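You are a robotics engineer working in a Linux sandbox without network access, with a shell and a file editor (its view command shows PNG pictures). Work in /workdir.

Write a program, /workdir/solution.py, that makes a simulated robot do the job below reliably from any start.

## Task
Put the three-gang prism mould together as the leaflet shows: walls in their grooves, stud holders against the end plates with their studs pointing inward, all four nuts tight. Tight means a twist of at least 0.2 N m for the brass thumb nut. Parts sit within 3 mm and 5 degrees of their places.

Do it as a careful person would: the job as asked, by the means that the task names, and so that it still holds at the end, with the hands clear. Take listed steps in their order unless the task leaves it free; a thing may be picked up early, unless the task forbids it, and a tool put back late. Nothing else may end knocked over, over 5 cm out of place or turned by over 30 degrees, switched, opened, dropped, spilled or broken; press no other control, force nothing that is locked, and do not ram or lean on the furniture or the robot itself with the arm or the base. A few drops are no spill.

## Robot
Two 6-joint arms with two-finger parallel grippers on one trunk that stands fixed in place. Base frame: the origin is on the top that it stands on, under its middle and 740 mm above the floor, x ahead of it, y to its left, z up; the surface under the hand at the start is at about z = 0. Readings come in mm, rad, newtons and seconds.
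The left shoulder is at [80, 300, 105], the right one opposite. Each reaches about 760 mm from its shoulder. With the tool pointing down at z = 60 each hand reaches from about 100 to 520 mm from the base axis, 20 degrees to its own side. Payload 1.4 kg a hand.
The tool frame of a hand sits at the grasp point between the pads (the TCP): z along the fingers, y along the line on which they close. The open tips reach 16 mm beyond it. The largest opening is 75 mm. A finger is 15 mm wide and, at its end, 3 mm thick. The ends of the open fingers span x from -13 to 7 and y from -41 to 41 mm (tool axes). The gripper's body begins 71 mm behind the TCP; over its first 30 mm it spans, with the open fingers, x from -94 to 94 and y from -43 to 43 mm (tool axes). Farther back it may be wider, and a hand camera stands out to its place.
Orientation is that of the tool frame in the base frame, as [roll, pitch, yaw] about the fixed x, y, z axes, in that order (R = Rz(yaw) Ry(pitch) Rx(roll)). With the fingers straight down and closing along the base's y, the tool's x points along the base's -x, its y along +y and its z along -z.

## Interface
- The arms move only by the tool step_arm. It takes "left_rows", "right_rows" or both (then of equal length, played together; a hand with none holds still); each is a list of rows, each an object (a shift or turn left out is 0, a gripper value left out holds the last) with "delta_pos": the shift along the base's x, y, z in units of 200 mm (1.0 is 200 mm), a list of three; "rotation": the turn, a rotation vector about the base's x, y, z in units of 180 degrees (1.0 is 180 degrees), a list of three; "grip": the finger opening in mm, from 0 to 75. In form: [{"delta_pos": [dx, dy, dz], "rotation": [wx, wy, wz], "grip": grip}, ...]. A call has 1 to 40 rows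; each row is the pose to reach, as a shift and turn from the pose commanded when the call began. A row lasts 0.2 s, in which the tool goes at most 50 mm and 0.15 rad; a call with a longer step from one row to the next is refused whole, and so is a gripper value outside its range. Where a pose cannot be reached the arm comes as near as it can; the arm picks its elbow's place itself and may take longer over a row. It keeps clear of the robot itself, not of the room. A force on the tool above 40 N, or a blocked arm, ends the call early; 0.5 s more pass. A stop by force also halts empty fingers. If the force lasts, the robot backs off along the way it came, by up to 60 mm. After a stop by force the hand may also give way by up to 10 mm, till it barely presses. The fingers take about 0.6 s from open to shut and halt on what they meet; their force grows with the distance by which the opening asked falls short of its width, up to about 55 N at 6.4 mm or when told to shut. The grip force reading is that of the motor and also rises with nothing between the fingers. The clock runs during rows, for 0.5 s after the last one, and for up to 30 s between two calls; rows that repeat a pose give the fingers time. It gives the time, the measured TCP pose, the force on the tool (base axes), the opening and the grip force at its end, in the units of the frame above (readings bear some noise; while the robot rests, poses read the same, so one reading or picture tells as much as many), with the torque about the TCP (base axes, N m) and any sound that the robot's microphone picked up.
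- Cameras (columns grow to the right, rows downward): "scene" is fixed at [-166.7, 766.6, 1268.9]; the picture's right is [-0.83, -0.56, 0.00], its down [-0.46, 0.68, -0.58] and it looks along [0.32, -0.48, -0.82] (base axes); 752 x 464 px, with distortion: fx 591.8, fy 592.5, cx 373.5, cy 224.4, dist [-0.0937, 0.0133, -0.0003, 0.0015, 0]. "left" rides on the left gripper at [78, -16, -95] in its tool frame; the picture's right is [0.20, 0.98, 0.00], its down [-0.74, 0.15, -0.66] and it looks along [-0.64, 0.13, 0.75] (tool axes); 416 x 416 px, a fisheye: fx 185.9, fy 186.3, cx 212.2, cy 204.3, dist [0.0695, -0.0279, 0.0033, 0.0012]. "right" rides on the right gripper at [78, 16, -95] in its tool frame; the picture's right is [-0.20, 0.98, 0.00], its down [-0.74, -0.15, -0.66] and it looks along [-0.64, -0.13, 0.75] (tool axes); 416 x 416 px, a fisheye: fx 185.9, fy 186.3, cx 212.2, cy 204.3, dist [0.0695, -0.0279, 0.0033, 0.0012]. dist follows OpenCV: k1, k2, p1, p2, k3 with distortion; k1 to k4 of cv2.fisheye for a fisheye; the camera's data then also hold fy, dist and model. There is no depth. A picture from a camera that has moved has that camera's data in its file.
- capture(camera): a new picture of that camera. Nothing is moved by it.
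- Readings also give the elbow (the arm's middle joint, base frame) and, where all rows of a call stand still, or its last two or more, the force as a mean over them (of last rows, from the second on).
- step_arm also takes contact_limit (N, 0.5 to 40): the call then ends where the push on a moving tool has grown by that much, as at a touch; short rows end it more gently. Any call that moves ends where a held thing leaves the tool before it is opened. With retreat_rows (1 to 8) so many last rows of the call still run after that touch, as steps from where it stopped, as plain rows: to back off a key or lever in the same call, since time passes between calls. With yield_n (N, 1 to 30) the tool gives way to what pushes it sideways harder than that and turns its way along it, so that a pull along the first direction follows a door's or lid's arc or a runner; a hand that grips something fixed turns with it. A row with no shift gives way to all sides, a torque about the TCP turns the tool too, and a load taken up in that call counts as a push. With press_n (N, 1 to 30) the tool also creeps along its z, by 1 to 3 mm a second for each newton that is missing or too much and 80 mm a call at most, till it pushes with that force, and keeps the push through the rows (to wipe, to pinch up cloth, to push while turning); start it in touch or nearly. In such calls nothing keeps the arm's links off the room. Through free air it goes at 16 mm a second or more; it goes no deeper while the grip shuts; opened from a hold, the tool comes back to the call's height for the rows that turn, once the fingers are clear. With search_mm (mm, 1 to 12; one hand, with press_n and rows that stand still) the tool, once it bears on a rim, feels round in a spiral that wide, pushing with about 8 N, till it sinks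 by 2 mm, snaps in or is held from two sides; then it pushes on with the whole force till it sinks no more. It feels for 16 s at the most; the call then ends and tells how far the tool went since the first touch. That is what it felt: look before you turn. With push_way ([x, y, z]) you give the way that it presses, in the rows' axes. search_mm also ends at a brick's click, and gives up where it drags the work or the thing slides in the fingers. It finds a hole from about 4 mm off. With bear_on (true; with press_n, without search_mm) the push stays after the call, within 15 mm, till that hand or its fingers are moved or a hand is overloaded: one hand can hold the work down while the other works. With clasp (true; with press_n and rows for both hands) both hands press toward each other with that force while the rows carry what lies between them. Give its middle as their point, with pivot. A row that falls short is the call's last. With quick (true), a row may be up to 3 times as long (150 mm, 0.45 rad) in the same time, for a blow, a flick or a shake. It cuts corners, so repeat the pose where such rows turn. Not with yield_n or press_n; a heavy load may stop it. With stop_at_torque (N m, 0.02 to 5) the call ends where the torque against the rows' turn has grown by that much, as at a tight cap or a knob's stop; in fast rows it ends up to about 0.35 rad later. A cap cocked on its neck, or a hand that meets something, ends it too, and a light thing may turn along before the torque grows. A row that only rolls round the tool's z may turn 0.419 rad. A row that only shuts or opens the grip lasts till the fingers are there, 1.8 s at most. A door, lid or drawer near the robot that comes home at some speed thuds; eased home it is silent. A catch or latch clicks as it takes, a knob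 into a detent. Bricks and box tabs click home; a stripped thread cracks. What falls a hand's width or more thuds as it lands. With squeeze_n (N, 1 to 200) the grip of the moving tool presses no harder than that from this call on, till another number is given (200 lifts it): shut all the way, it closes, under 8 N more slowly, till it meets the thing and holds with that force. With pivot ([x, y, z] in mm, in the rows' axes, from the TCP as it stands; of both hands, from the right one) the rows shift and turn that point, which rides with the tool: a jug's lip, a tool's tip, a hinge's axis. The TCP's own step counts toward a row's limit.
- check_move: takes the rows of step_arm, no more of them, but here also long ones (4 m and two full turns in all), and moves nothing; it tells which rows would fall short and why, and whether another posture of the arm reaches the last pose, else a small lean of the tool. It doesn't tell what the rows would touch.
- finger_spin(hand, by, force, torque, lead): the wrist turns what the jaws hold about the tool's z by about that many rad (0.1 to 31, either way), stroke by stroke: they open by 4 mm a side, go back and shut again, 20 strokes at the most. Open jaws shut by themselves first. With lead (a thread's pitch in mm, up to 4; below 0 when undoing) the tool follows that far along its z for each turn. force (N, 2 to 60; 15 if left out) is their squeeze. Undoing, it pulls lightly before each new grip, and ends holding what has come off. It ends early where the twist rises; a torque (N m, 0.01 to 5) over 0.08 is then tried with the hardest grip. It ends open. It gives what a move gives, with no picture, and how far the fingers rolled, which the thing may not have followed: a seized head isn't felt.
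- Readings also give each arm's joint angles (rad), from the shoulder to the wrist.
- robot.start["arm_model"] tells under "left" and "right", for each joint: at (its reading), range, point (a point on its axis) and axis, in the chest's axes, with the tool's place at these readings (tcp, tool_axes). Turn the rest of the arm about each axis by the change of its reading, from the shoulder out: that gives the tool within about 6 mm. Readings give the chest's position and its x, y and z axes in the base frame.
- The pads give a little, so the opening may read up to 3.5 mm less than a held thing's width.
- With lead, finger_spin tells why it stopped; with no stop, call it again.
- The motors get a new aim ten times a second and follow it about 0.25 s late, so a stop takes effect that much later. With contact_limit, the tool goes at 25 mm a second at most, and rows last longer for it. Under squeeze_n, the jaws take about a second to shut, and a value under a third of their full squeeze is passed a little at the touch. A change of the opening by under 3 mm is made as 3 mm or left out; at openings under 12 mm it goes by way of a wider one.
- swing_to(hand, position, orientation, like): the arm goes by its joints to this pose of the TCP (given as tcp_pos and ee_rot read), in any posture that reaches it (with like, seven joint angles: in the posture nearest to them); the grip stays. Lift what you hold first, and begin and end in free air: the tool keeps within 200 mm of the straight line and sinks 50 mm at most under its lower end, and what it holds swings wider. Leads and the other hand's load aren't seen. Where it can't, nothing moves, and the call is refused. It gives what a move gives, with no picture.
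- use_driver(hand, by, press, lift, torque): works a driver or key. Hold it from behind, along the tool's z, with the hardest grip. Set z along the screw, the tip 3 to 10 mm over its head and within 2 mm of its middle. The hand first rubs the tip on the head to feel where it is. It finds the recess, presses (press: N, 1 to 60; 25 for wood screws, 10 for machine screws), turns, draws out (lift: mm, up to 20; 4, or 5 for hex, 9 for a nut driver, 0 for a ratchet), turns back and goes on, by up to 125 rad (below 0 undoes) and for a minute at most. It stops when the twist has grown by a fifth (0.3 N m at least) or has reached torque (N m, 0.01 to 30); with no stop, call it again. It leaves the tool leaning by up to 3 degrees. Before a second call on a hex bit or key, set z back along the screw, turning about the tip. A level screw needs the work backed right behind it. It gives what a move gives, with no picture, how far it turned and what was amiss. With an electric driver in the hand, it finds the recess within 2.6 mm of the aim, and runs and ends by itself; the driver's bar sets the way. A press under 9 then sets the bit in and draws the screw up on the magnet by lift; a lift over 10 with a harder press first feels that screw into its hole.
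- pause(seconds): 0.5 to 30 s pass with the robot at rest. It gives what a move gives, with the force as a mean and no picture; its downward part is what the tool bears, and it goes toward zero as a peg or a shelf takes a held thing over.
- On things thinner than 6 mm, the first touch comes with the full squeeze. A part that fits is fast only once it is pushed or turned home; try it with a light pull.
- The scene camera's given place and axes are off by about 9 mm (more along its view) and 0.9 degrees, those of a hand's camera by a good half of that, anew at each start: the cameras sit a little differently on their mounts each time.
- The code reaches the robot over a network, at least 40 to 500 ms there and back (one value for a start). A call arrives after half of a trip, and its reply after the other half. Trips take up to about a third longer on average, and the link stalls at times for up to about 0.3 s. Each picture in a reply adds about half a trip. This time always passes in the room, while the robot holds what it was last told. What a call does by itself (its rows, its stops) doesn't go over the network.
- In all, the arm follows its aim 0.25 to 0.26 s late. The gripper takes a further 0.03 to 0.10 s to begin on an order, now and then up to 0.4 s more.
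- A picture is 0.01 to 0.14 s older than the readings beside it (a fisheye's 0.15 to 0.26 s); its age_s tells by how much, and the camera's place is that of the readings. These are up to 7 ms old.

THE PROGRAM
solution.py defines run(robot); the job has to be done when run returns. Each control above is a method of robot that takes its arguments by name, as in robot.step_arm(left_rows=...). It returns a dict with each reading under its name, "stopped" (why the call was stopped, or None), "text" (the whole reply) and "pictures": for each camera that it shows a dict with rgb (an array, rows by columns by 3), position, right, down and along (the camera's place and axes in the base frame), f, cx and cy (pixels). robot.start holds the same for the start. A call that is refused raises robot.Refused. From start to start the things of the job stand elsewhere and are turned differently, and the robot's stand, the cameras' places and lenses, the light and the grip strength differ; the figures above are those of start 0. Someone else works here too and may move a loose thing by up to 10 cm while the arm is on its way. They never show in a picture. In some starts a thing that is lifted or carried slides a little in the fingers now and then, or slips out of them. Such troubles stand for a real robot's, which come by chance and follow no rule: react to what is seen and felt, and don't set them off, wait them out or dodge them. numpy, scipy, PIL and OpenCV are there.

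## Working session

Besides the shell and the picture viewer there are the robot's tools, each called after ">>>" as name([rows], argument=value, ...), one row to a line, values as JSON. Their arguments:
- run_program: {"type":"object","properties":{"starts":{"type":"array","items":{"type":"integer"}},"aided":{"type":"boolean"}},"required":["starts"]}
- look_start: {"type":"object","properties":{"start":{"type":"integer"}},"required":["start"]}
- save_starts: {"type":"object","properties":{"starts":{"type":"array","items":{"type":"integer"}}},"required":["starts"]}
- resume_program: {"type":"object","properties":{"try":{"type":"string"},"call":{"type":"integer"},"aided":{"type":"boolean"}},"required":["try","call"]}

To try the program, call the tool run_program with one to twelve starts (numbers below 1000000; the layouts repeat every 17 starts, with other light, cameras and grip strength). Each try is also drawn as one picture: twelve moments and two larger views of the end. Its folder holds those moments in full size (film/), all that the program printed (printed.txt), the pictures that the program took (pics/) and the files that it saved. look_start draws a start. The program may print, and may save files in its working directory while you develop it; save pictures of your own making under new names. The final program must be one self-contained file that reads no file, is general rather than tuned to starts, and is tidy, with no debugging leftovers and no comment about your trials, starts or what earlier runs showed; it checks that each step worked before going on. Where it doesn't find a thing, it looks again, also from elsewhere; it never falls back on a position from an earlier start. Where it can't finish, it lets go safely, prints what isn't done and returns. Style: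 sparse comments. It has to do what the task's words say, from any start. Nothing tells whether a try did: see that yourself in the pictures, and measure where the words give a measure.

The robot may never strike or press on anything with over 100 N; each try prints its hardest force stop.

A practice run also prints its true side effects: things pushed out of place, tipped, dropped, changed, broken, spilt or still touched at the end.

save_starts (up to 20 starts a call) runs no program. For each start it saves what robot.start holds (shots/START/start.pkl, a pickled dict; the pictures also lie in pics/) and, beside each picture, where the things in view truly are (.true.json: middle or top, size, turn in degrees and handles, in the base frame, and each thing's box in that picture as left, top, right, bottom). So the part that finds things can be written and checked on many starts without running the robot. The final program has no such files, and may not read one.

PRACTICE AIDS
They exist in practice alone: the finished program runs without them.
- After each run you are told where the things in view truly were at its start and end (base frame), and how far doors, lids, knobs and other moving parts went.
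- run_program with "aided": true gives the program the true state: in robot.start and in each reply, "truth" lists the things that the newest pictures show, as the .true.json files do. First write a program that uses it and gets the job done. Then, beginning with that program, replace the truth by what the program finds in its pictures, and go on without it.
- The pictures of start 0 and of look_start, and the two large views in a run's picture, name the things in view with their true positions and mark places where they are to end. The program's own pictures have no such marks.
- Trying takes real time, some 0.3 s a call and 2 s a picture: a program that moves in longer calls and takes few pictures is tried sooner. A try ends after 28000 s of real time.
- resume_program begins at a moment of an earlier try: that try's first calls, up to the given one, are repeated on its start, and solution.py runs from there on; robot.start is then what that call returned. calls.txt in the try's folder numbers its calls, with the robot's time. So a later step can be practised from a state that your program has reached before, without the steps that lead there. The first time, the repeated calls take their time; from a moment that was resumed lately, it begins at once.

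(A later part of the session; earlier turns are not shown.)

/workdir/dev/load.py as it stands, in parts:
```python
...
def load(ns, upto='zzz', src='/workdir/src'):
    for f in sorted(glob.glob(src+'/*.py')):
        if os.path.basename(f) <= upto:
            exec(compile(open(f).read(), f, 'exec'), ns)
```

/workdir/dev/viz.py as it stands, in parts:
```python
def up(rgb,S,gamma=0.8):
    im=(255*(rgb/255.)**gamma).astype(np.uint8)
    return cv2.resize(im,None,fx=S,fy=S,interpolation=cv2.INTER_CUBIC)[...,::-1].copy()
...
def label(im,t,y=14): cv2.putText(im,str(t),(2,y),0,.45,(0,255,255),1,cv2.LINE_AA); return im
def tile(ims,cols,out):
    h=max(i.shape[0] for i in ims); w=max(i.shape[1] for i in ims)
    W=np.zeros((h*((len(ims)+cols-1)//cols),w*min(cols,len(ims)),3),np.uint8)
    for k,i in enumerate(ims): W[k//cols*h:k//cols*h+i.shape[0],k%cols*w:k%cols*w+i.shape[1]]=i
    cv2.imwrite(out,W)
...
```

```bash
cd /workdir; cat src/c_view.py dev/load.py dev/pre.py dev/viz.py dev/exp.py; cat solution.py
```

```text
# ---------------------------------------------------------------- pictures and edge fitting

def sample(image, uv):
    flat = uv.reshape(-1, 2).astype(np.float32)
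    pad = -len(flat) % 512
    grid = np.concatenate([flat, np.zeros((pad, 2), np.float32)]).reshape(-1, 512, 2)
    values = cv2.remap(image, grid, None, cv2.INTER_LINEAR, borderMode=cv2.BORDER_REPLICATE)
    return values.reshape((-1,) + image.shape[2:])[:len(flat)].reshape(uv.shape[:-1] + image.shape[2:])


class View:
    """A picture with its lens, its pose and a mask of the pixels that show the room."""

    def __init__(self, picture):
        self.rgb = np.asarray(picture["rgb"])
        self.fisheye = picture.get("model") == "fisheye"
        self.focal = np.array([picture["f"], picture.get("fy", picture["f"])])
        self.centre = np.array([picture["cx"], picture["cy"]])
        self.dist = np.array(picture.get("dist", np.zeros(5)), float)
        u, _, vt = np.linalg.svd(np.stack([picture["right"], picture["down"], picture["along"]], 1))
        self.pose = frame(picture["position"], u @ vt)
        h, w = self.rgb.shape[:2]
        self.mask = np.zeros((h, w), np.uint8)
        self.mask[3:-3, 3:-3] = 1
        if self.fisheye:
            v, u = np.mgrid[:h, :w]
            self.mask &= np.hypot(u - self.centre[0], v - self.centre[1]) < 1.13 * self.focal[0]
        self.image = self.rgb.astype(np.float32)

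    def project(self, P):
        """Pixels of points given in the camera's frame."""
        x, y, z, k = P[..., 0], P[..., 1], P[..., 2], self.dist
        if self.fisheye:
            r = np.hypot(x, y) + 1e-9
            angle = np.minimum(np.arctan2(r, z), 1.6)
            t = angle * angle
            scale = angle * (1 + t * (k[0] + t * (k[1] + t * (k[2] + t * k[3])))) / r
            return np.stack([x * scale, y * scale], -1) * self.focal + self.centre
        a, b = np.clip(x / np.maximum(z, 1), -1.2, 1.2), np.clip(y / np.maximum(z, 1), -1.2, 1.2)
        t = a * a + b * b
        scale = 1 + t * (k[0] + t * (k[1] + t * k[4]))
        return np.stack([a * scale + 2 * k[2] * a * b + k[3] * (t + 2 * a * a),
                         b * scale + 2 * k[3] * a * b + k[2] * (t + 2 * b * b)], -1) * self.focal + self.centre

    def pixels(self, points):
        return self.project(apply(inv(self.pose), points))

    def rays(self, uv):
        """Unit directions, in the camera's frame, of pixels."""
        uv = np.asarray(uv, float)
        guess = (uv - self.centre) / self.focal
        for _ in range(8):
            r = np.linalg.norm(guess, axis=-1, keepdims=True) + 1e-9
            ray = np.concatenate([guess * np.sin(r) / r, np.cos(r)] if self.fisheye else [guess, np.ones_like(r)], -1)
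            guess = guess + (uv - self.project(100 * ray)) / self.focal
        return unit(ray)

    def shows(self, uv):
        h, w = self.mask.shape
        u, v = np.rint(uv[..., 0]).astype(int), np.rint(uv[..., 1]).astype(int)
        return self.mask[np.clip(v, 0, h - 1), np.clip(u, 0, w - 1)] > 0


class Edges:
    """The edges of some parts as a view should show them, and the steps in colour found across them."""
    STEP = 0.5

    def __init__(self, view, parts, others, pivot, reach):
        eye = view.pose[:3, 3]
        columns = []
        for shape, T in parts:
            P, tangent, tags = shape.edges_from(apply(inv(T), eye))
            columns.append((apply(T, P), tangent @ T[:3, :3].T, tags))
        P, tangent, tags = [np.concatenate(c) for c in zip(*columns)]
        keep = view.shows(view.pixels(P))
        for shape, T in list(parts) + list(others):
            if len(shape.boxes):
                keep[keep] = ~blocked(apply(inv(T), P[keep]), apply(inv(T), eye), shape.boxes)
        P, tangent, tags = P[keep], tangent[keep], tags[keep]
        uv = view.pixels(P)
        slope = np.stack([view.pixels(P + 0.01 * e) - uv for e in (X, Y, Z)], -1) / 0.01
        along = np.einsum("nij,nj->ni", slope, tangent)
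        stretch = np.linalg.norm(along, axis=1)
        along = unit(along)
        normal = along[:, ::-1] * (1, -1)
        g = np.einsum("ni,nij->nj", normal, slope)
        self.points, self.tags, self.uv, self.normal, self.stretch = P, tags, uv, normal, stretch
        self.jacobian = np.c_[g, np.cross(P - pivot, g)]
        self.offsets = np.arange(-reach - 1, reach + 1.01, self.STEP)
        if not len(P):
            self.strength = np.zeros((0, len(self.offsets)))
            self.weight = np.zeros(0)
            return
        line = uv[:, None] + self.offsets[:, None] * normal[:, None]
        spread = np.clip(stretch, 0.7, 1.5)[:, None, None] * along[:, None]
        spread[tags == "hole"] *= 0.5
        profile = sum(sample(view.image, line + s * spread) for s in (-1, 0, 1)) / 3
        profile = cv2.GaussianBlur(profile, (7, 1), 1.0)
        change = np.gradient(profile, self.STEP, axis=1)
        light = change.mean(-1)
        tint = change - light[..., None] * profile / (profile.mean(-1, keepdims=True) + 5)
        level = np.sqrt(profile.mean(-1).mean(-1, keepdims=True) / 100 + 0.2)
        self.strength = np.sqrt(light ** 2 + 4 * np.mean(tint ** 2, -1)) / level * view.shows(line)
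        self.profile = profile
        self.weight = np.clip(stretch * 1.2, 0.05, 1) * self.apart()

    def apart(self):
        """Low for samples that run too close beside another edge to be told from it."""
        _, near = cKDTree(self.uv).query(self.uv, [k + 1 for k in range(min(14, len(self.uv)))])
        d = self.uv[near] - self.uv[:, None]
        across = np.abs(np.sum(d * self.normal[:, None], -1))
        beside = np.sum(d * d, -1) - across ** 2 < (2.2 * np.maximum(self.stretch, 0.5)[:, None]) ** 2
        beside &= (np.abs(np.sum(self.normal[near] * self.normal[:, None], -1)) > 0.8) & (across > 0.45)
        nearest = np.where(beside, across, 9).min(1)
        return np.clip((nearest - 1.5) / 2.5, 0.1, 1)

    def peaks(self, count=4):
        """Offsets and strengths of the strongest steps across each sample."""
        s = self.strength
        mid, left, right = s[:, 1:-1], s[:, :-2], s[:, 2:]
        height = np.where((mid >= left) & (mid > right) & (left > 0) & (right > 0), mid, 0)
        place = self.offsets[1:-1] + self.STEP * 0.5 * (left - right) / np.minimum(left - 2 * mid + right, -1e-6)
        best = np.argsort(-height, 1)[:, :count]
        return np.take_along_axis(place, best, 1), np.take_along_axis(height, best, 1)


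def clearness(strength):
    return strength ** 2 / (strength ** 2 + 4.0 ** 2)


def search(edges, spread, rng, centre):
    """The nudge, from a normal prior with this square root of its covariance, that best lays the edges on steps."""
    n = spread.shape[1]
    J = np.concatenate([e.jacobian for e in edges])
    weight = np.concatenate([np.clip(e.stretch, 0.05, 1) for e in edges])
    pick = rng.permutation(len(J))[:260]
    field = np.concatenate([clearness(e.strength) for e in edges])[pick].astype(np.float32)
    offsets, weight = edges[0].offsets, weight[pick] / weight[pick].sum()
    start, J = J[pick] @ centre, J[pick] @ spread
    rows = np.arange(len(pick))
    size = np.sqrt(np.mean(np.sum(J * J, 1)))
    kept, scatter = np.zeros((1, n)), 1.0
    for blur in np.geomspace(max(size / 3, 0.8), 0.6, 5):
        soft = cv2.GaussianBlur(field, (0, 0), blur / Edges.STEP, sigmaY=0.01) * np.sqrt(1 + blur * blur)
        tries = kept[rng.integers(len(kept), size=900)] + scatter * rng.normal(size=(900, n)) * rng.random((900, 1)) ** 0.3
        tries = np.vstack([kept, tries])
        index = np.rint((start + tries @ J.T - offsets[0]) / Edges.STEP).astype(int)
        score = soft[rows, np.clip(index, 0, len(offsets) - 1)] @ weight - 0.004 * np.sum(tries * tries, 1)
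        kept = tries[np.argsort(-score)[:25]]
        scatter = min(1.0, 1.1 * blur / max(size, 0.5))
    return centre + spread @ kept[0]


class Fit:
    """Moves parts as one body, within a prior given as a 6 x n square root of a covariance, onto a picture's edges."""

    def __init__(self, views, parts, spread, pivot, others=(), seek=True):
        self.pivot, self.spread = np.array(pivot, float), spread
        self.nudge = np.zeros(6)
        self.support = self.seen = 0.0
        self.info = np.zeros((6, 6))
        rng = np.random.default_rng(0)
        look = lambda reach: [Edges(v, [(s, self.moved(T)) for s, T in parts], others, self.pivot + self.nudge[:3], reach)
                              for v in views]
        self.edges = look(4)
        J = np.concatenate([e.jacobian for e in self.edges])
        if len(J) < 8:
            return
        if seek:
            size = np.percentile(np.linalg.norm(J @ spread, axis=1), 80)
            self.nudge = search(look(int(np.clip(2.5 * size + 2, 4, 40))), spread, rng, self.nudge)
        for widths in ((2.0, 1.5, 1.2), (1.2, 1.0, 0.8), (0.8, 0.7)):
            self.edges = look(4)
            if sum(len(e.uv) for e in self.edges) < 8:
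                self.support = self.seen = 0.0
                return
            self.refine(widths)

    def moved(self, T):
        centre = frame(self.pivot)
        return nudged(centre, self.nudge) @ inv(centre) @ T

    def refine(self, widths):
        edges = [e for e in self.edges if len(e.uv)]
        J = np.concatenate([e.jacobian for e in edges])
        weight = np.concatenate([e.weight for e in edges])
        place, height = [np.concatenate(c) for c in zip(*[e.peaks() for e in edges])]
        rows, step = np.arange(len(J)), np.zeros(6)
        A = J @ self.spread
        now = np.linalg.lstsq(self.spread, self.nudge, rcond=None)[0]
        for width in np.repeat(widths, 2):
            miss = place - (J @ step)[:, None]
            trust = clearness(height) / (1 + (miss / width) ** 2) ** 2
            best = np.argmax(trust * (0.5 + height / (height.max(1, keepdims=True) + 1e-6)), 1)
            w = weight * trust[rows, best] / 0.8 ** 2
            u = np.linalg.solve(A.T @ (w[:, None] * A) + np.eye(len(now)), A.T @ (w * place[rows, best]) - now)
            step = self.spread @ u
        self.nudge = np.r_[self.nudge[:3] + step[:3], rotvec(rot(step[3:]) @ rot(self.nudge[3:]))]
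        self.info = J.T @ (w[:, None] * J)
        self.miss = miss[rows, best]
        self.hit = (np.abs(self.miss) < 1.0) * np.clip(height[rows, best] / 2.0 - 0.5, 0, 1)
        self.tags = np.concatenate([e.tags for e in edges])
        self.points = np.concatenate([e.points for e in edges])
        self.weight = weight
        self.seen = weight.sum()
        self.support = weight @ self.hit / self.seen


def prior(shift, turn):
    """Independent standard deviations in mm and degrees, each one number or three."""
    sigma = np.r_[np.ones(3) * shift, np.ones(3) * turn * DEG]
    return np.diag(sigma)[:, sigma > 0]


def mask_hand(view, mount, opening):
    """Takes the hand's own fingers and body out of the view's mask."""
    hulls = [finger_points(h, side, opening) for h in FINGER_HULLS for side in (-1, 1)] + [np.array(RAIL, float)]
    hulls.append(np.array([(x, y, z) for x in (-75, -12) for y in (-30, 30) for z in (-90, -200)], float))
    hidden = np.zeros_like(view.mask)
    for corners in hulls:
        t = np.linspace(0, 1, 4)[:, None, None, None]
        uv = view.project(apply(inv(mount), (corners[:, None] * t + corners * (1 - t)).reshape(-1, 3)))
        cv2.fillConvexPoly(hidden, cv2.convexHull(np.rint(uv).astype(np.int32)), 1)
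    view.mask &= 1 - cv2.dilate(hidden, cv2.getStructuringElement(cv2.MORPH_ELLIPSE, (7, 7)))
"""Executes the source pieces in one namespace."""
import glob, os
def load(ns, upto='zzz', src='/workdir/src'):
    for f in sorted(glob.glob(src+'/*.py')):
        if os.path.basename(f) <= upto:
            exec(compile(open(f).read(), f, 'exec'), ns)
import os; os.environ["OMP_NUM_THREADS"]=os.environ["OPENBLAS_NUM_THREADS"]="1"
import sys,pickle,time,glob,json; sys.path.insert(0,'/workdir/dev')
from load import load; load(globals())
exec(open('/workdir/dev/viz.py').read())
np.set_printoptions(precision=2,suppress=True,linewidth=200)
def nominal(n):
    s=1 if n=='right' else -1
    al=unit(np.array([-.643,-.133*s,.7545])); ri=unit(np.array([-.203*s,.979,0])); ri=unit(ri-al*(al@ri))
    return frame((78,16*s,-95),np.stack([ri,np.cross(al,ri),al],1))
def readpose(o,n): return frame(o[n+'_tcp_pos'],Rotation.from_euler('xyz',o[n+'_ee_rot']).as_matrix())
def fit_mount(pics,n):
    p=dict(pics[0]); p['rgb']=np.mean([q['rgb'] for q in pics],0); v=View(p); v.pose=nominal(n)
    f=Fit([v],[(finger_shape(75),np.eye(4))],prior(4,.3),(0,0,0))
    return inv(f.moved(np.eye(4)))@nominal(n),f
def up(rgb,S,gamma=0.8):
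    im=(255*(rgb/255.)**gamma).astype(np.uint8)
    return cv2.resize(im,None,fx=S,fy=S,interpolation=cv2.INTER_CUBIC)[...,::-1].copy()
def dots(im,uv,S,col,r=1):
    for p in uv: cv2.circle(im,(int(((p[0]+.5)*S-.5)*16),int(((p[1]+.5)*S-.5)*16)),int(r*16),col,-1,cv2.LINE_AA,4)
def draw_fit(im,f,S,k=0,r=1):
    if not f.seen: return
    n=[len(e.uv) for e in f.edges]; a=sum(n[:k]); e=f.edges[k]; h=f.hit[a:a+n[k]]
    dots(im,e.uv[h>.5],S,(0,255,0),r); dots(im,e.uv[h<=.5],S,(0,0,255),r)
def draw_parts(im,view,parts,S,col=(0,255,255),others=(),r=1):
    if parts: dots(im,Edges(view,parts,others,np.zeros(3),2).uv,S,col,r)
def label(im,t,y=14): cv2.putText(im,str(t),(2,y),0,.45,(0,255,255),1,cv2.LINE_AA); return im
def tile(ims,cols,out):
    h=max(i.shape[0] for i in ims); w=max(i.shape[1] for i in ims)
    W=np.zeros((h*((len(ims)+cols-1)//cols),w*min(cols,len(ims)),3),np.uint8)
    for k,i in enumerate(ims): W[k//cols*h:k//cols*h+i.shape[0],k%cols*w:k%cols*w+i.shape[1]]=i
    cv2.imwrite(out,W)
KIND={'studded base plate':'base','grooved end plate':'end','mould wall':'wall','brass stud holder':'holder','blue clamp bar':'bar','brass thumb nut':'nut'}
def truth_parts(things):
    out=[]
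    for t in things:
        k=KIND.get(t['name']); 
        if k is None: continue
        x,y,z=t['centre']; yaw=t['yaw']*DEG; z0=t['foot_top_z'][0]
        if k in('bar','holder'): yaw-=np.pi/2
        if k=='end': yaw+=np.pi/2
        T=flat_pose(x,y,z0,yaw)
        if k=='holder': T=T@frame((0,-7.5,0))
        out.append((k,T,t))
    return out
# helpers for experiments (executed in the namespace of the source pieces)
import pickle, time
np.set_printoptions(precision=2, suppress=True, linewidth=200)
DOWN = np.diag([-1., 1, -1])
LOG = []
class XArm:
    def __init__(s, robot, name):
        s.r, s.n = robot, name
        s.chain = Chain(robot.start['arm_model'][name], frame((0, 0, 105)))
        s.take(robot.start); s.cmd = s.read.copy()
    def take(s, o):
        s.o = o
        s.read = frame(o[s.n+'_tcp_pos'], Rotation.from_euler('xyz', o[s.n+'_ee_rot']).as_matrix())
        s.q = s.chain.inverse(s.read)[0]
    def rows(s, poses, grip=None, **kw):
        for i in range(0, len(poses), 20):
            rows = []
            for P in poses[i:i+20]:
                d = gap(s.cmd, P); r = dict(delta_pos=list(d[:3]/200), rotation=list(d[3:]/np.pi))
                if grip is not None: r['grip'] = grip
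                rows.append(r)
            o = s.r.step_arm(**{s.n+'_rows': rows}, **kw)
            s.cmd = poses[i:i+20][-1]; s.take(o)
            LOG.append(dict(kind='go', arm=s.n, cmd=s.cmd, o={k: v for k, v in o.items() if k != 'pictures'}))
            if o['stopped']: print('STOPPED', o['stopped']); break
        return o
    def joint(s, T, grip=None):
        q0, q1 = s.chain.inverse(s.cmd)[0], s.chain.inverse(T)[0]
        n = 1
        while True:
            P = s.chain.forward(np.linspace(q0, q1, n+1))
            g = np.array([gap(a, b) for a, b in zip(P, P[1:])])
            if np.linalg.norm(g[:, :3], axis=1).max() < 40 and np.linalg.norm(g[:, 3:], axis=1).max() < 0.14: break
            n += 1
        return s.rows(list(P[1:]), grip)
    def line(s, T, grip=None, step=30, **kw):
        d = gap(s.cmd, T); n = int(max(1, np.ceil(np.linalg.norm(d[:3])/step), np.ceil(np.linalg.norm(d[3:])/0.12)))
        return s.rows([blend(s.cmd, T, (i+1)/n) for i in range(n)], grip, **kw)
    def cap(s, cam=None, tag=''):
        o = s.r.capture(camera=cam or s.n)
        LOG.append(dict(kind='cap', arm=s.n, cam=cam or s.n, cmd=s.cmd, o=s.o, pic=o['pictures'][cam or s.n], tag=tag, truth=o.get('truth')))
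        return o['pictures'][cam or s.n]
def save_log(robot):
    pickle.dump(dict(start=robot.start, log=LOG), open('log.pkl', 'wb'))
import sys; sys.path.insert(0, '/workdir/dev')
exec(open('/workdir/dev/pre.py').read())
exec(open('/workdir/dev/exp.py').read())

def look(a, F, heading, dist, h, tilt, tag):
    R = rot(Z*heading)@rot(Y*-tilt*DEG)@DOWN
    cam = np.array(F)+rot(Z*heading)@(-dist, 0, h)
    T = frame(cam-R@nominal(a.n)[:3, 3], R)
    q, m1, m2 = a.chain.inverse(T)
    if m1 < 3 or m2 < .02: print('skip', tag, m1, m2); return
    a.line(shifted(a.cmd, Z*max(0, 125-a.cmd[2, 3]))) if a.chain.inverse(shifted(a.cmd, Z*max(0, 125-a.cmd[2, 3])))[1] > 0 else None
    a.joint(shifted(T, Z*max(0, 125-T[2, 3]))); a.line(T); a.line(T); a.cap(tag=tag)

def run(robot):
    P = truth_parts(robot.start['truth'])
    get = lambda k: [T for kk, T, t in P if kk == k]
    B = get('base')[0]
    L, R = XArm(robot, 'left'), XArm(robot, 'right')
    E = min(get('end'), key=lambda T: -T[0, 3])
    for x in (-50, -75, -25, 50):
        F = apply(E, (x, 0, 40)); h = np.arctan2(F[1]-300, F[0]-60)
        look(L, F, h, 25, 62, 28, 'end')
    W = max(get('wall'), key=lambda T: T[0, 3])
    F = max([apply(W, (s*91, 0, 40)) for s in (-1, 1)], key=lambda p: p[1])
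    look(L, F, 0., 50, 58, 35, 'wall')
    L.line(shifted(L.cmd, Z*50))
    L.joint(frame((330, 150, 150), DOWN))
    for dx, hd in ((0, 90), (-100, 60)):
        R.joint(frame((330+dx, -60, 170), rot(Z*hd*DEG)@rot(Y*-.35)@DOWN)); R.line(R.cmd); R.cap(tag='other'); R.cap('scene')
    L.joint(frame((300, 150, 150), rot(Z*.7)@DOWN)); R.cap(tag='other')
    L.joint(frame((300, 330, 150), DOWN))
    F = apply(B, (95, -50, 68))
    look(R, F, .3, 55, 45, 40, 'stud'); look(R, F, .9, 30, 55, 30, 'stud'); look(R, F, .6, 70, 35, 45, 'stud')
    look(R, apply(B, (125, -100, 10)), .5, 60, 85, 45, 'corner')
    for dy in (-110, 0): look(R, apply(B, (-dy, 150, 100)), .1+.4*(dy == 0), 170, 60, 42, 'leaflet')
    N = get('nut')[0]
    H = min(get('holder'), key=lambda T: T[0, 3])
    look(R, apply(H, (0, 0, 39)), 0., 35, 58, 35, 'holder'); look(R, apply(H, (0, 0, 39)), .9, 45, 58, 35, 'holder')
    A = max(get('bar'), key=lambda T: T[1, 3])
    look(R, apply(A, (50, 0, 10)), -.4, 30, 90, 35, 'bar')
    R.line(shifted(R.cmd, Z*50))
    save_log(robot)
```

View /workdir/start0/pics/000_scene.png

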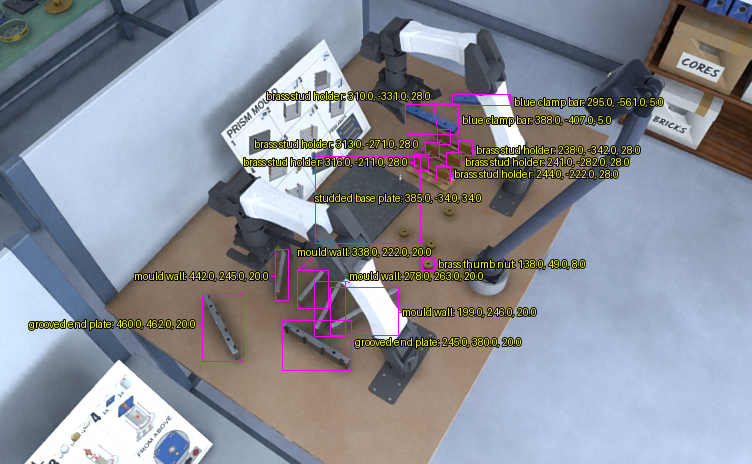

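```bash
cd /workdir; cat > tmp/v.py <<'E'
exec(open('/workdir/dev/pre.py').read())
d=pickle.load(open('runs/005_start5/log.pkl','rb'))
caps=[e for e in d['log'] if e['kind']=='cap']
print([ (i,e['tag'],e['cam']) for i,e in enumerate(caps)])
ims=[label(up(e['pic']['rgb'],2),f"{i} {e['tag']}") for i,e in enumerate(caps) if e['tag'] in('leaflet','other')]
tile(ims[-4:],2,'tmp/a.png')
print(json.dumps(d['start']['truth'],indent=0)[:100])
for t in d['start']['truth']: print(t)
print(d['start'].keys())
print(d['start']['arm_model']['left'])
print(d['start']['text'][:3000])
E
python3 tmp/v.py
```

```text
[(0, 'end', 'left'), (1, 'end', 'left'), (2, 'end', 'left'), (3, 'end', 'left'), (4, 'wall', 'left'), (5, 'other', 'right'), (6, '', 'scene'), (7, 'other', 'right'), (8, '', 'scene'), (9, 'other', 'right'), (10, 'stud', 'right'), (11, 'stud', 'right'), (12, 'stud', 'right'), (13, 'corner', 'right'), (14, 'leaflet', 'right'), (15, 'leaflet', 'right'), (16, 'holder', 'right'), (17, 'holder', 'right'), (18, 'bar', 'right')]
[
{
"name": "studded base plate",
"centre": [
366.0,
-35.0,
34.0
],
"size": [
250.0,
200.0,
68.0
],

{'name': 'studded base plate', 'centre': [366.0, -35.0, 34.0], 'size': [250.0, 200.0, 68.0], 'yaw': -89.0, 'tilt': 0, 'foot_top_z': [0.0, 68.0]}
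{'name': 'grooved end plate', 'centre': [298.0, 498.0, 20.0], 'size': [14.0, 176.0, 40.0], 'yaw': 120.0, 'tilt': 0, 'foot_top_z': [0.0, 40.0]}
{'name': 'grooved end plate', 'centre': [415.0, 410.0, 20.0], 'size': [14.0, 176.0, 40.0], 'yaw': 88.0, 'tilt': 0, 'foot_top_z': [0.0, 40.0]}
{'name': 'mould wall', 'centre': [187.0, 226.0, 20.0], 'size': [183.0, 10.0, 40.0], 'yaw': -102.0, 'tilt': 0, 'foot_top_z': [0.0, 40.0]}
{'name': 'mould wall', 'centre': [297.0, 248.0, 20.0], 'size': [183.0, 10.0, 40.0], 'yaw': -101.0, 'tilt': 0, 'foot_top_z': [0.0, 40.0]}
{'name': 'mould wall', 'centre': [370.0, 248.0, 20.0], 'size': [183.0, 10.0, 40.0], 'yaw': -95.0, 'tilt': 0, 'foot_top_z': [0.0, 40.0]}
{'name': 'mould wall', 'centre': [466.0, 208.0, 20.0], 'size': [183.0, 10.0, 40.0], 'yaw': -103.0, 'tilt': 0, 'foot_top_z': [0.0, 40.0]}
{'name': 'brass stud holder', 'centre': [311.0, -225.0, 28.0], 'size': [23.0, 39.0, 39.0], 'yaw': -94.0, 'tilt': 0, 'foot_top_z': [8.0, 47.0]}
{'name': 'brass stud holder', 'centre': [307.0, -285.0, 28.0], 'size': [23.0, 39.0, 39.0], 'yaw': -94.0, 'tilt': 0, 'foot_top_z': [8.0, 47.0]}
{'name': 'brass stud holder', 'centre': [303.0, -344.0, 28.0], 'size': [23.0, 39.0, 39.0], 'yaw': -94.0, 'tilt': 0, 'foot_top_z': [8.0, 47.0]}
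{'name': 'brass stud holder', 'centre': [384.0, -215.0, 28.0], 'size': [23.0, 39.0, 39.0], 'yaw': 86.0, 'tilt': 0, 'foot_top_z': [8.0, 47.0]}
{'name': 'brass stud holder', 'centre': [380.0, -275.0, 28.0], 'size': [23.0, 39.0, 39.0], 'yaw': 86.0, 'tilt': 0, 'foot_top_z': [8.0, 47.0]}
{'name': 'brass stud holder', 'centre': [410.0, -345.0, 20.0], 'size': [23.0, 39.0, 39.0], 'yaw': 162.0, 'tilt': 0, 'foot_top_z': [0.0, 39.0]}
{'name': 'blue clamp bar', 'centre': [253.0, -431.0, 5.0], 'size': [30.0, 176.0, 10.0], 'yaw': 96.0, 'tilt': 0, 'foot_top_z': [0.0, 10.0]}
{'name': 'blue clamp bar', 'centre': [275.0, -538.0, 5.0], 'size': [30.0, 176.0, 10.0], 'yaw': -125.0, 'tilt': 0, 'foot_top_z': [0.0, 10.0]}
{'name': 'brass thumb nut', 'centre': [266.0, 122.0, 8.0], 'size': [26.0, 26.0, 16.0], 'yaw': 89.0, 'tilt': 0, 'foot_top_z': [0.0, 16.0]}
dict_keys(['stopped', 'text', 't', 'left_tcp_pos', 'left_ee_rot', 'left_contact_force', 'left_torque', 'left_gripper_width', 'left_grasp_force', 'left_joint angles', 'left_elbow', 'right_tcp_pos', 'right_ee_rot', 'right_contact_force', 'right_torque', 'right_gripper_width', 'right_grasp_force', 'right_joint angles', 'right_elbow', 'chest position', 'chest axes', 'truth', 'pictures', 'arm_model'])
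{'at': [0.00803, 0.44139, 0.0, 1.33779, 1.37514, 1.56277, 0.01065], 'range': [[-2.58309, 3.01942], [-1.53589, 2.05949], [0.0, 0.0], [0.03491, 3.05433], [-1.53589, 1.53589], [0.03491, 3.10669], [-2.05949, 2.05949]], 'point': [[60.0, 300.0, -40.9], [80.0, 299.8, 0.0], [80.0, 299.8, 0.0], [192.8, 298.9, 238.7], [444.9, 296.9, 246.7], [483.4, 296.6, 172.2], [443.5, 296.6, 137.5]], 'axis': [[0.0, 0.0, -1.0], [0.0081, 1.0, 0.0], [0.0, 0.0, 0.0], [0.0081, 1.0, 0.0], [0.0081, 1.0, 0.0], [0.9999, -0.0081, -0.0128], [0.0129, 0.008, 0.9999]], 'slides': [False, False, False, False, False, False, False], 'tcp': [397.8, 295.5, 7.0], 'tool_axes': [[-0.9999, -0.0026, 0.0129], [-0.0027, 1.0, -0.0079], [-0.0129, -0.008, -0.9999]]}
t: 0.0
left_tcp_pos: [397.9, 295.6, 112.0]
left_ee_rot: [-3.133, -0.012, -3.138]
left_contact_force: [0.9, -1.0, 0.4]
left_torque: [-0.05, 0.01, 0.01]
left_gripper_width: 74.9
left_grasp_force: 0.1
left_joint angles: [0.009, 0.442, 0.0, 1.339, 1.375, 1.562, 0.01]
left_elbow: [192.9, 299.0, 343.9]
right_tcp_pos: [398.4, -295.5, 119.0]
right_ee_rot: [3.136, -0.026, 3.138]
right_contact_force: [0.1, 0.5, -1.1]
right_torque: [0.01, 0.0, -0.01]
right_gripper_width: 74.9
right_grasp_force: 0.1
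right_joint angles: [0.009, 0.459, 0.0, 1.286, 1.422, 1.566, 0.012]
right_elbow: [196.9, -299.1, 342.0]
chest position: [0.0, -0.1, 105.1]
chest axes: [[1.0, 0.0, 0.0], [0.0, 1.0, 0.0], [0.0, 0.0, 1.0]]
```

View /workdir/tmp/a.png

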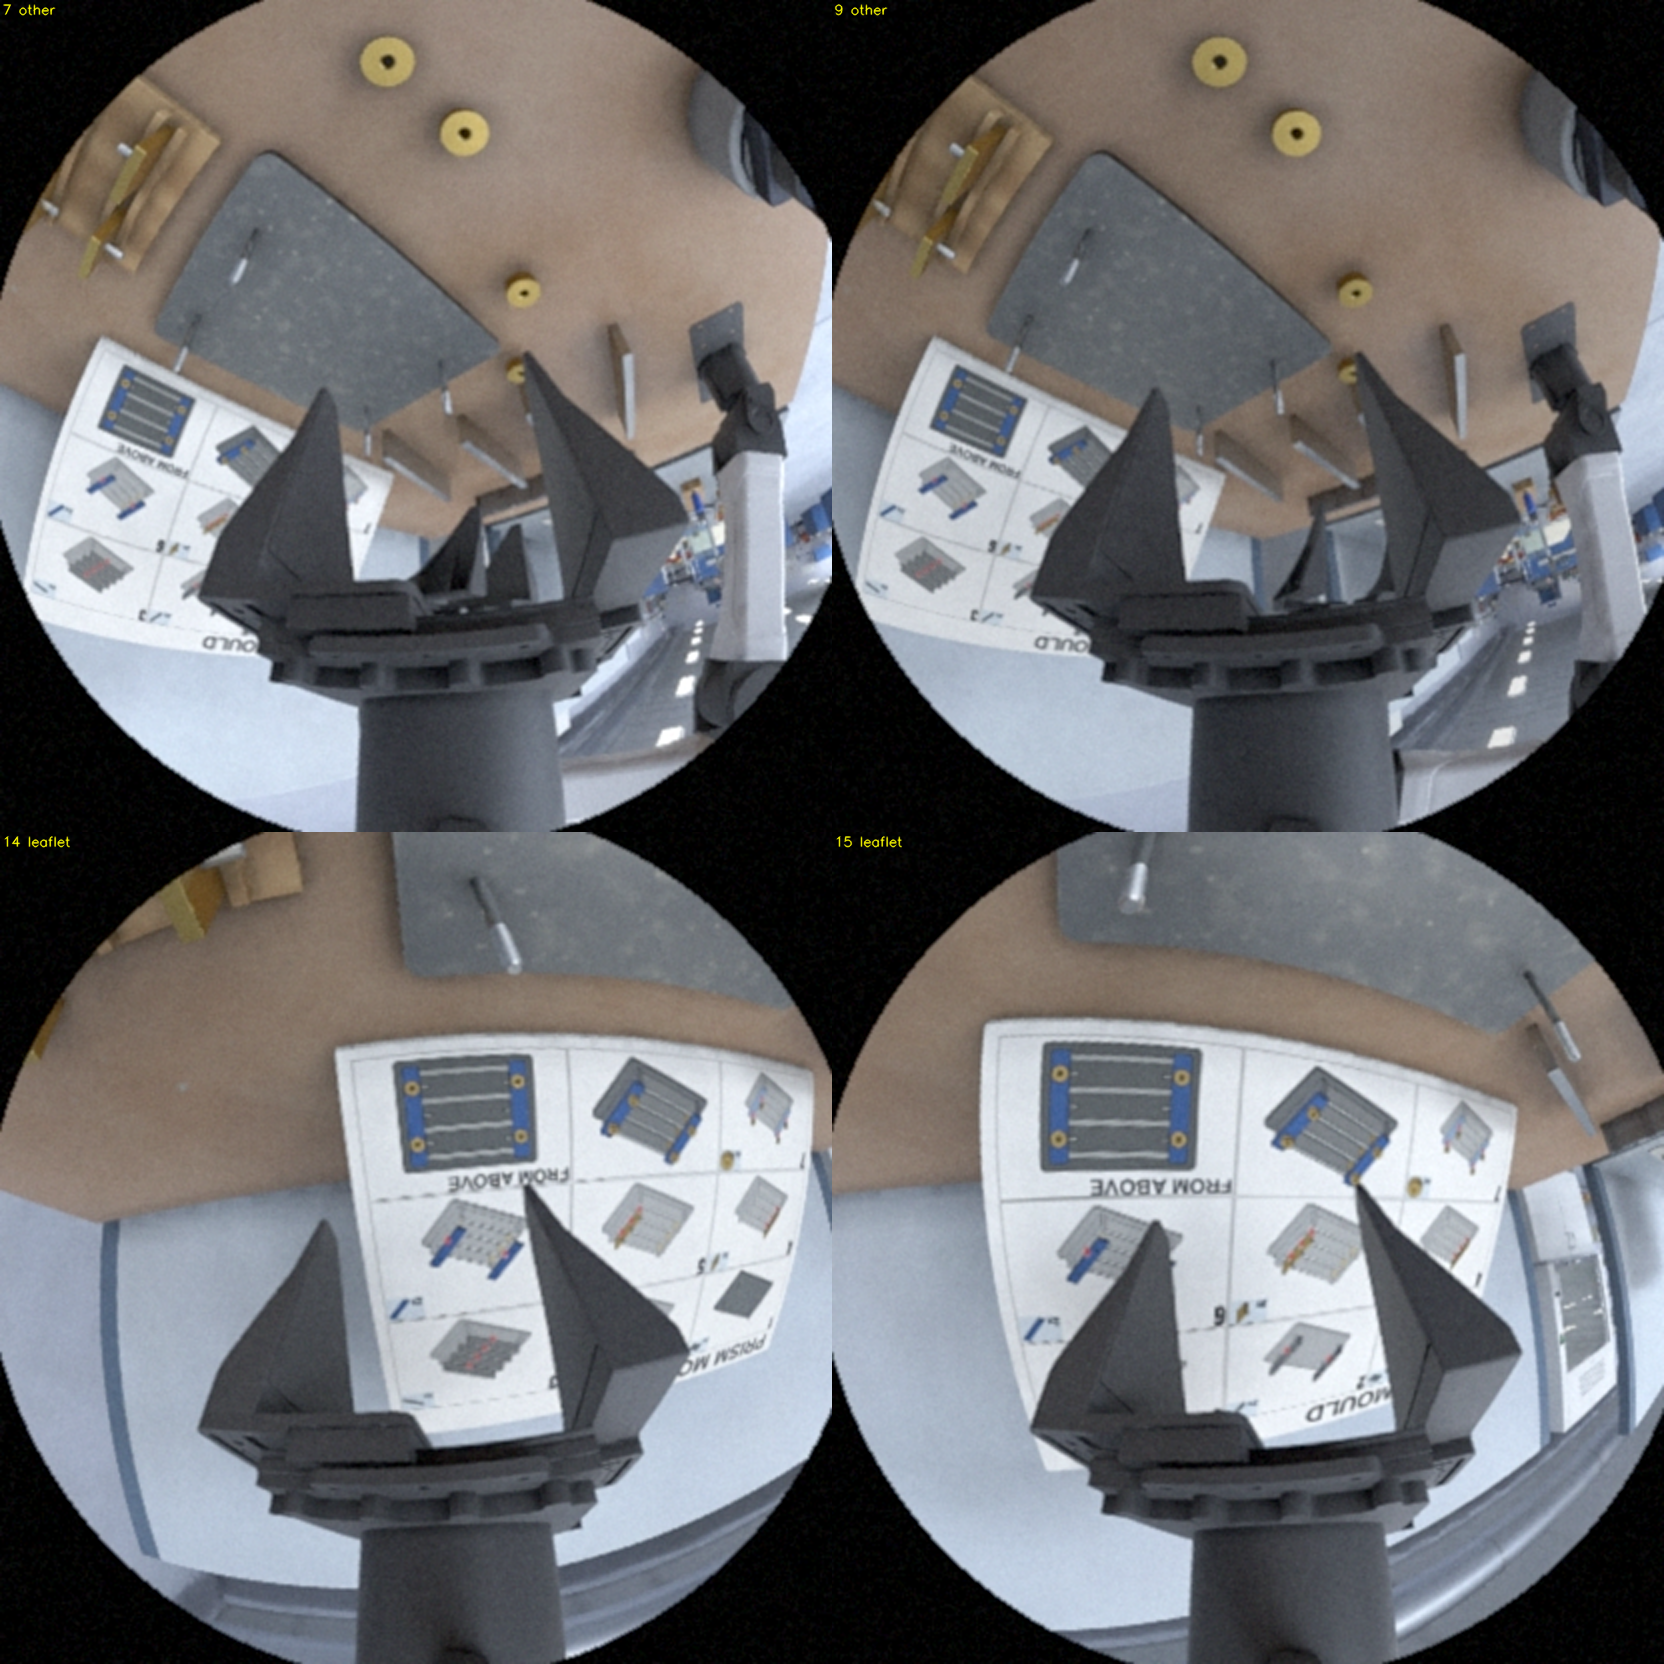

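```bash
cd /workdir; cat > tmp/v.py <<'E'
exec(open('/workdir/dev/pre.py').read())
d=pickle.load(open('runs/005_start5/log.pkl','rb'))
caps=[e for e in d['log'] if e['kind']=='cap']
ims=[label(up(caps[i]['pic']['rgb'][:260],2),f"{i} {caps[i]['tag']}") for i in (0,2,4,11,16,18)]
tile(ims,2,'tmp/a.png')
E
python3 tmp/v.py; cat runs/005_start5/calls.txt | head -20; ls runs/005_start5 runs/005_start5/film
```

```text
1 1.4 s step_arm
2 3.5 s step_arm
3 4.9 s step_arm
4 5.9 s step_arm
5 6.2 s capture
6 7.9 s step_arm
7 9.0 s step_arm
8 10.4 s step_arm
9 11.4 s step_arm
10 11.7 s capture
11 13.2 s step_arm
12 14.5 s step_arm
13 16.0 s step_arm
14 17.0 s step_arm
15 17.3 s capture
16 18.8 s step_arm
17 20.3 s step_arm
18 21.7 s step_arm
19 22.7 s step_arm
20 23.0 s capture
runs/005_start5:
calls.txt
film
film.png
log.pkl
pics
printed.txt
solution.py

runs/005_start5/film:
00_0s.png
01_11s.png
02_17s.png
03_28s.png
04_38s.png
05_41s.png
06_53s.png
07_59s.png
08_69s.png
09_82s.png
10_88s.png
11_99s.png
```

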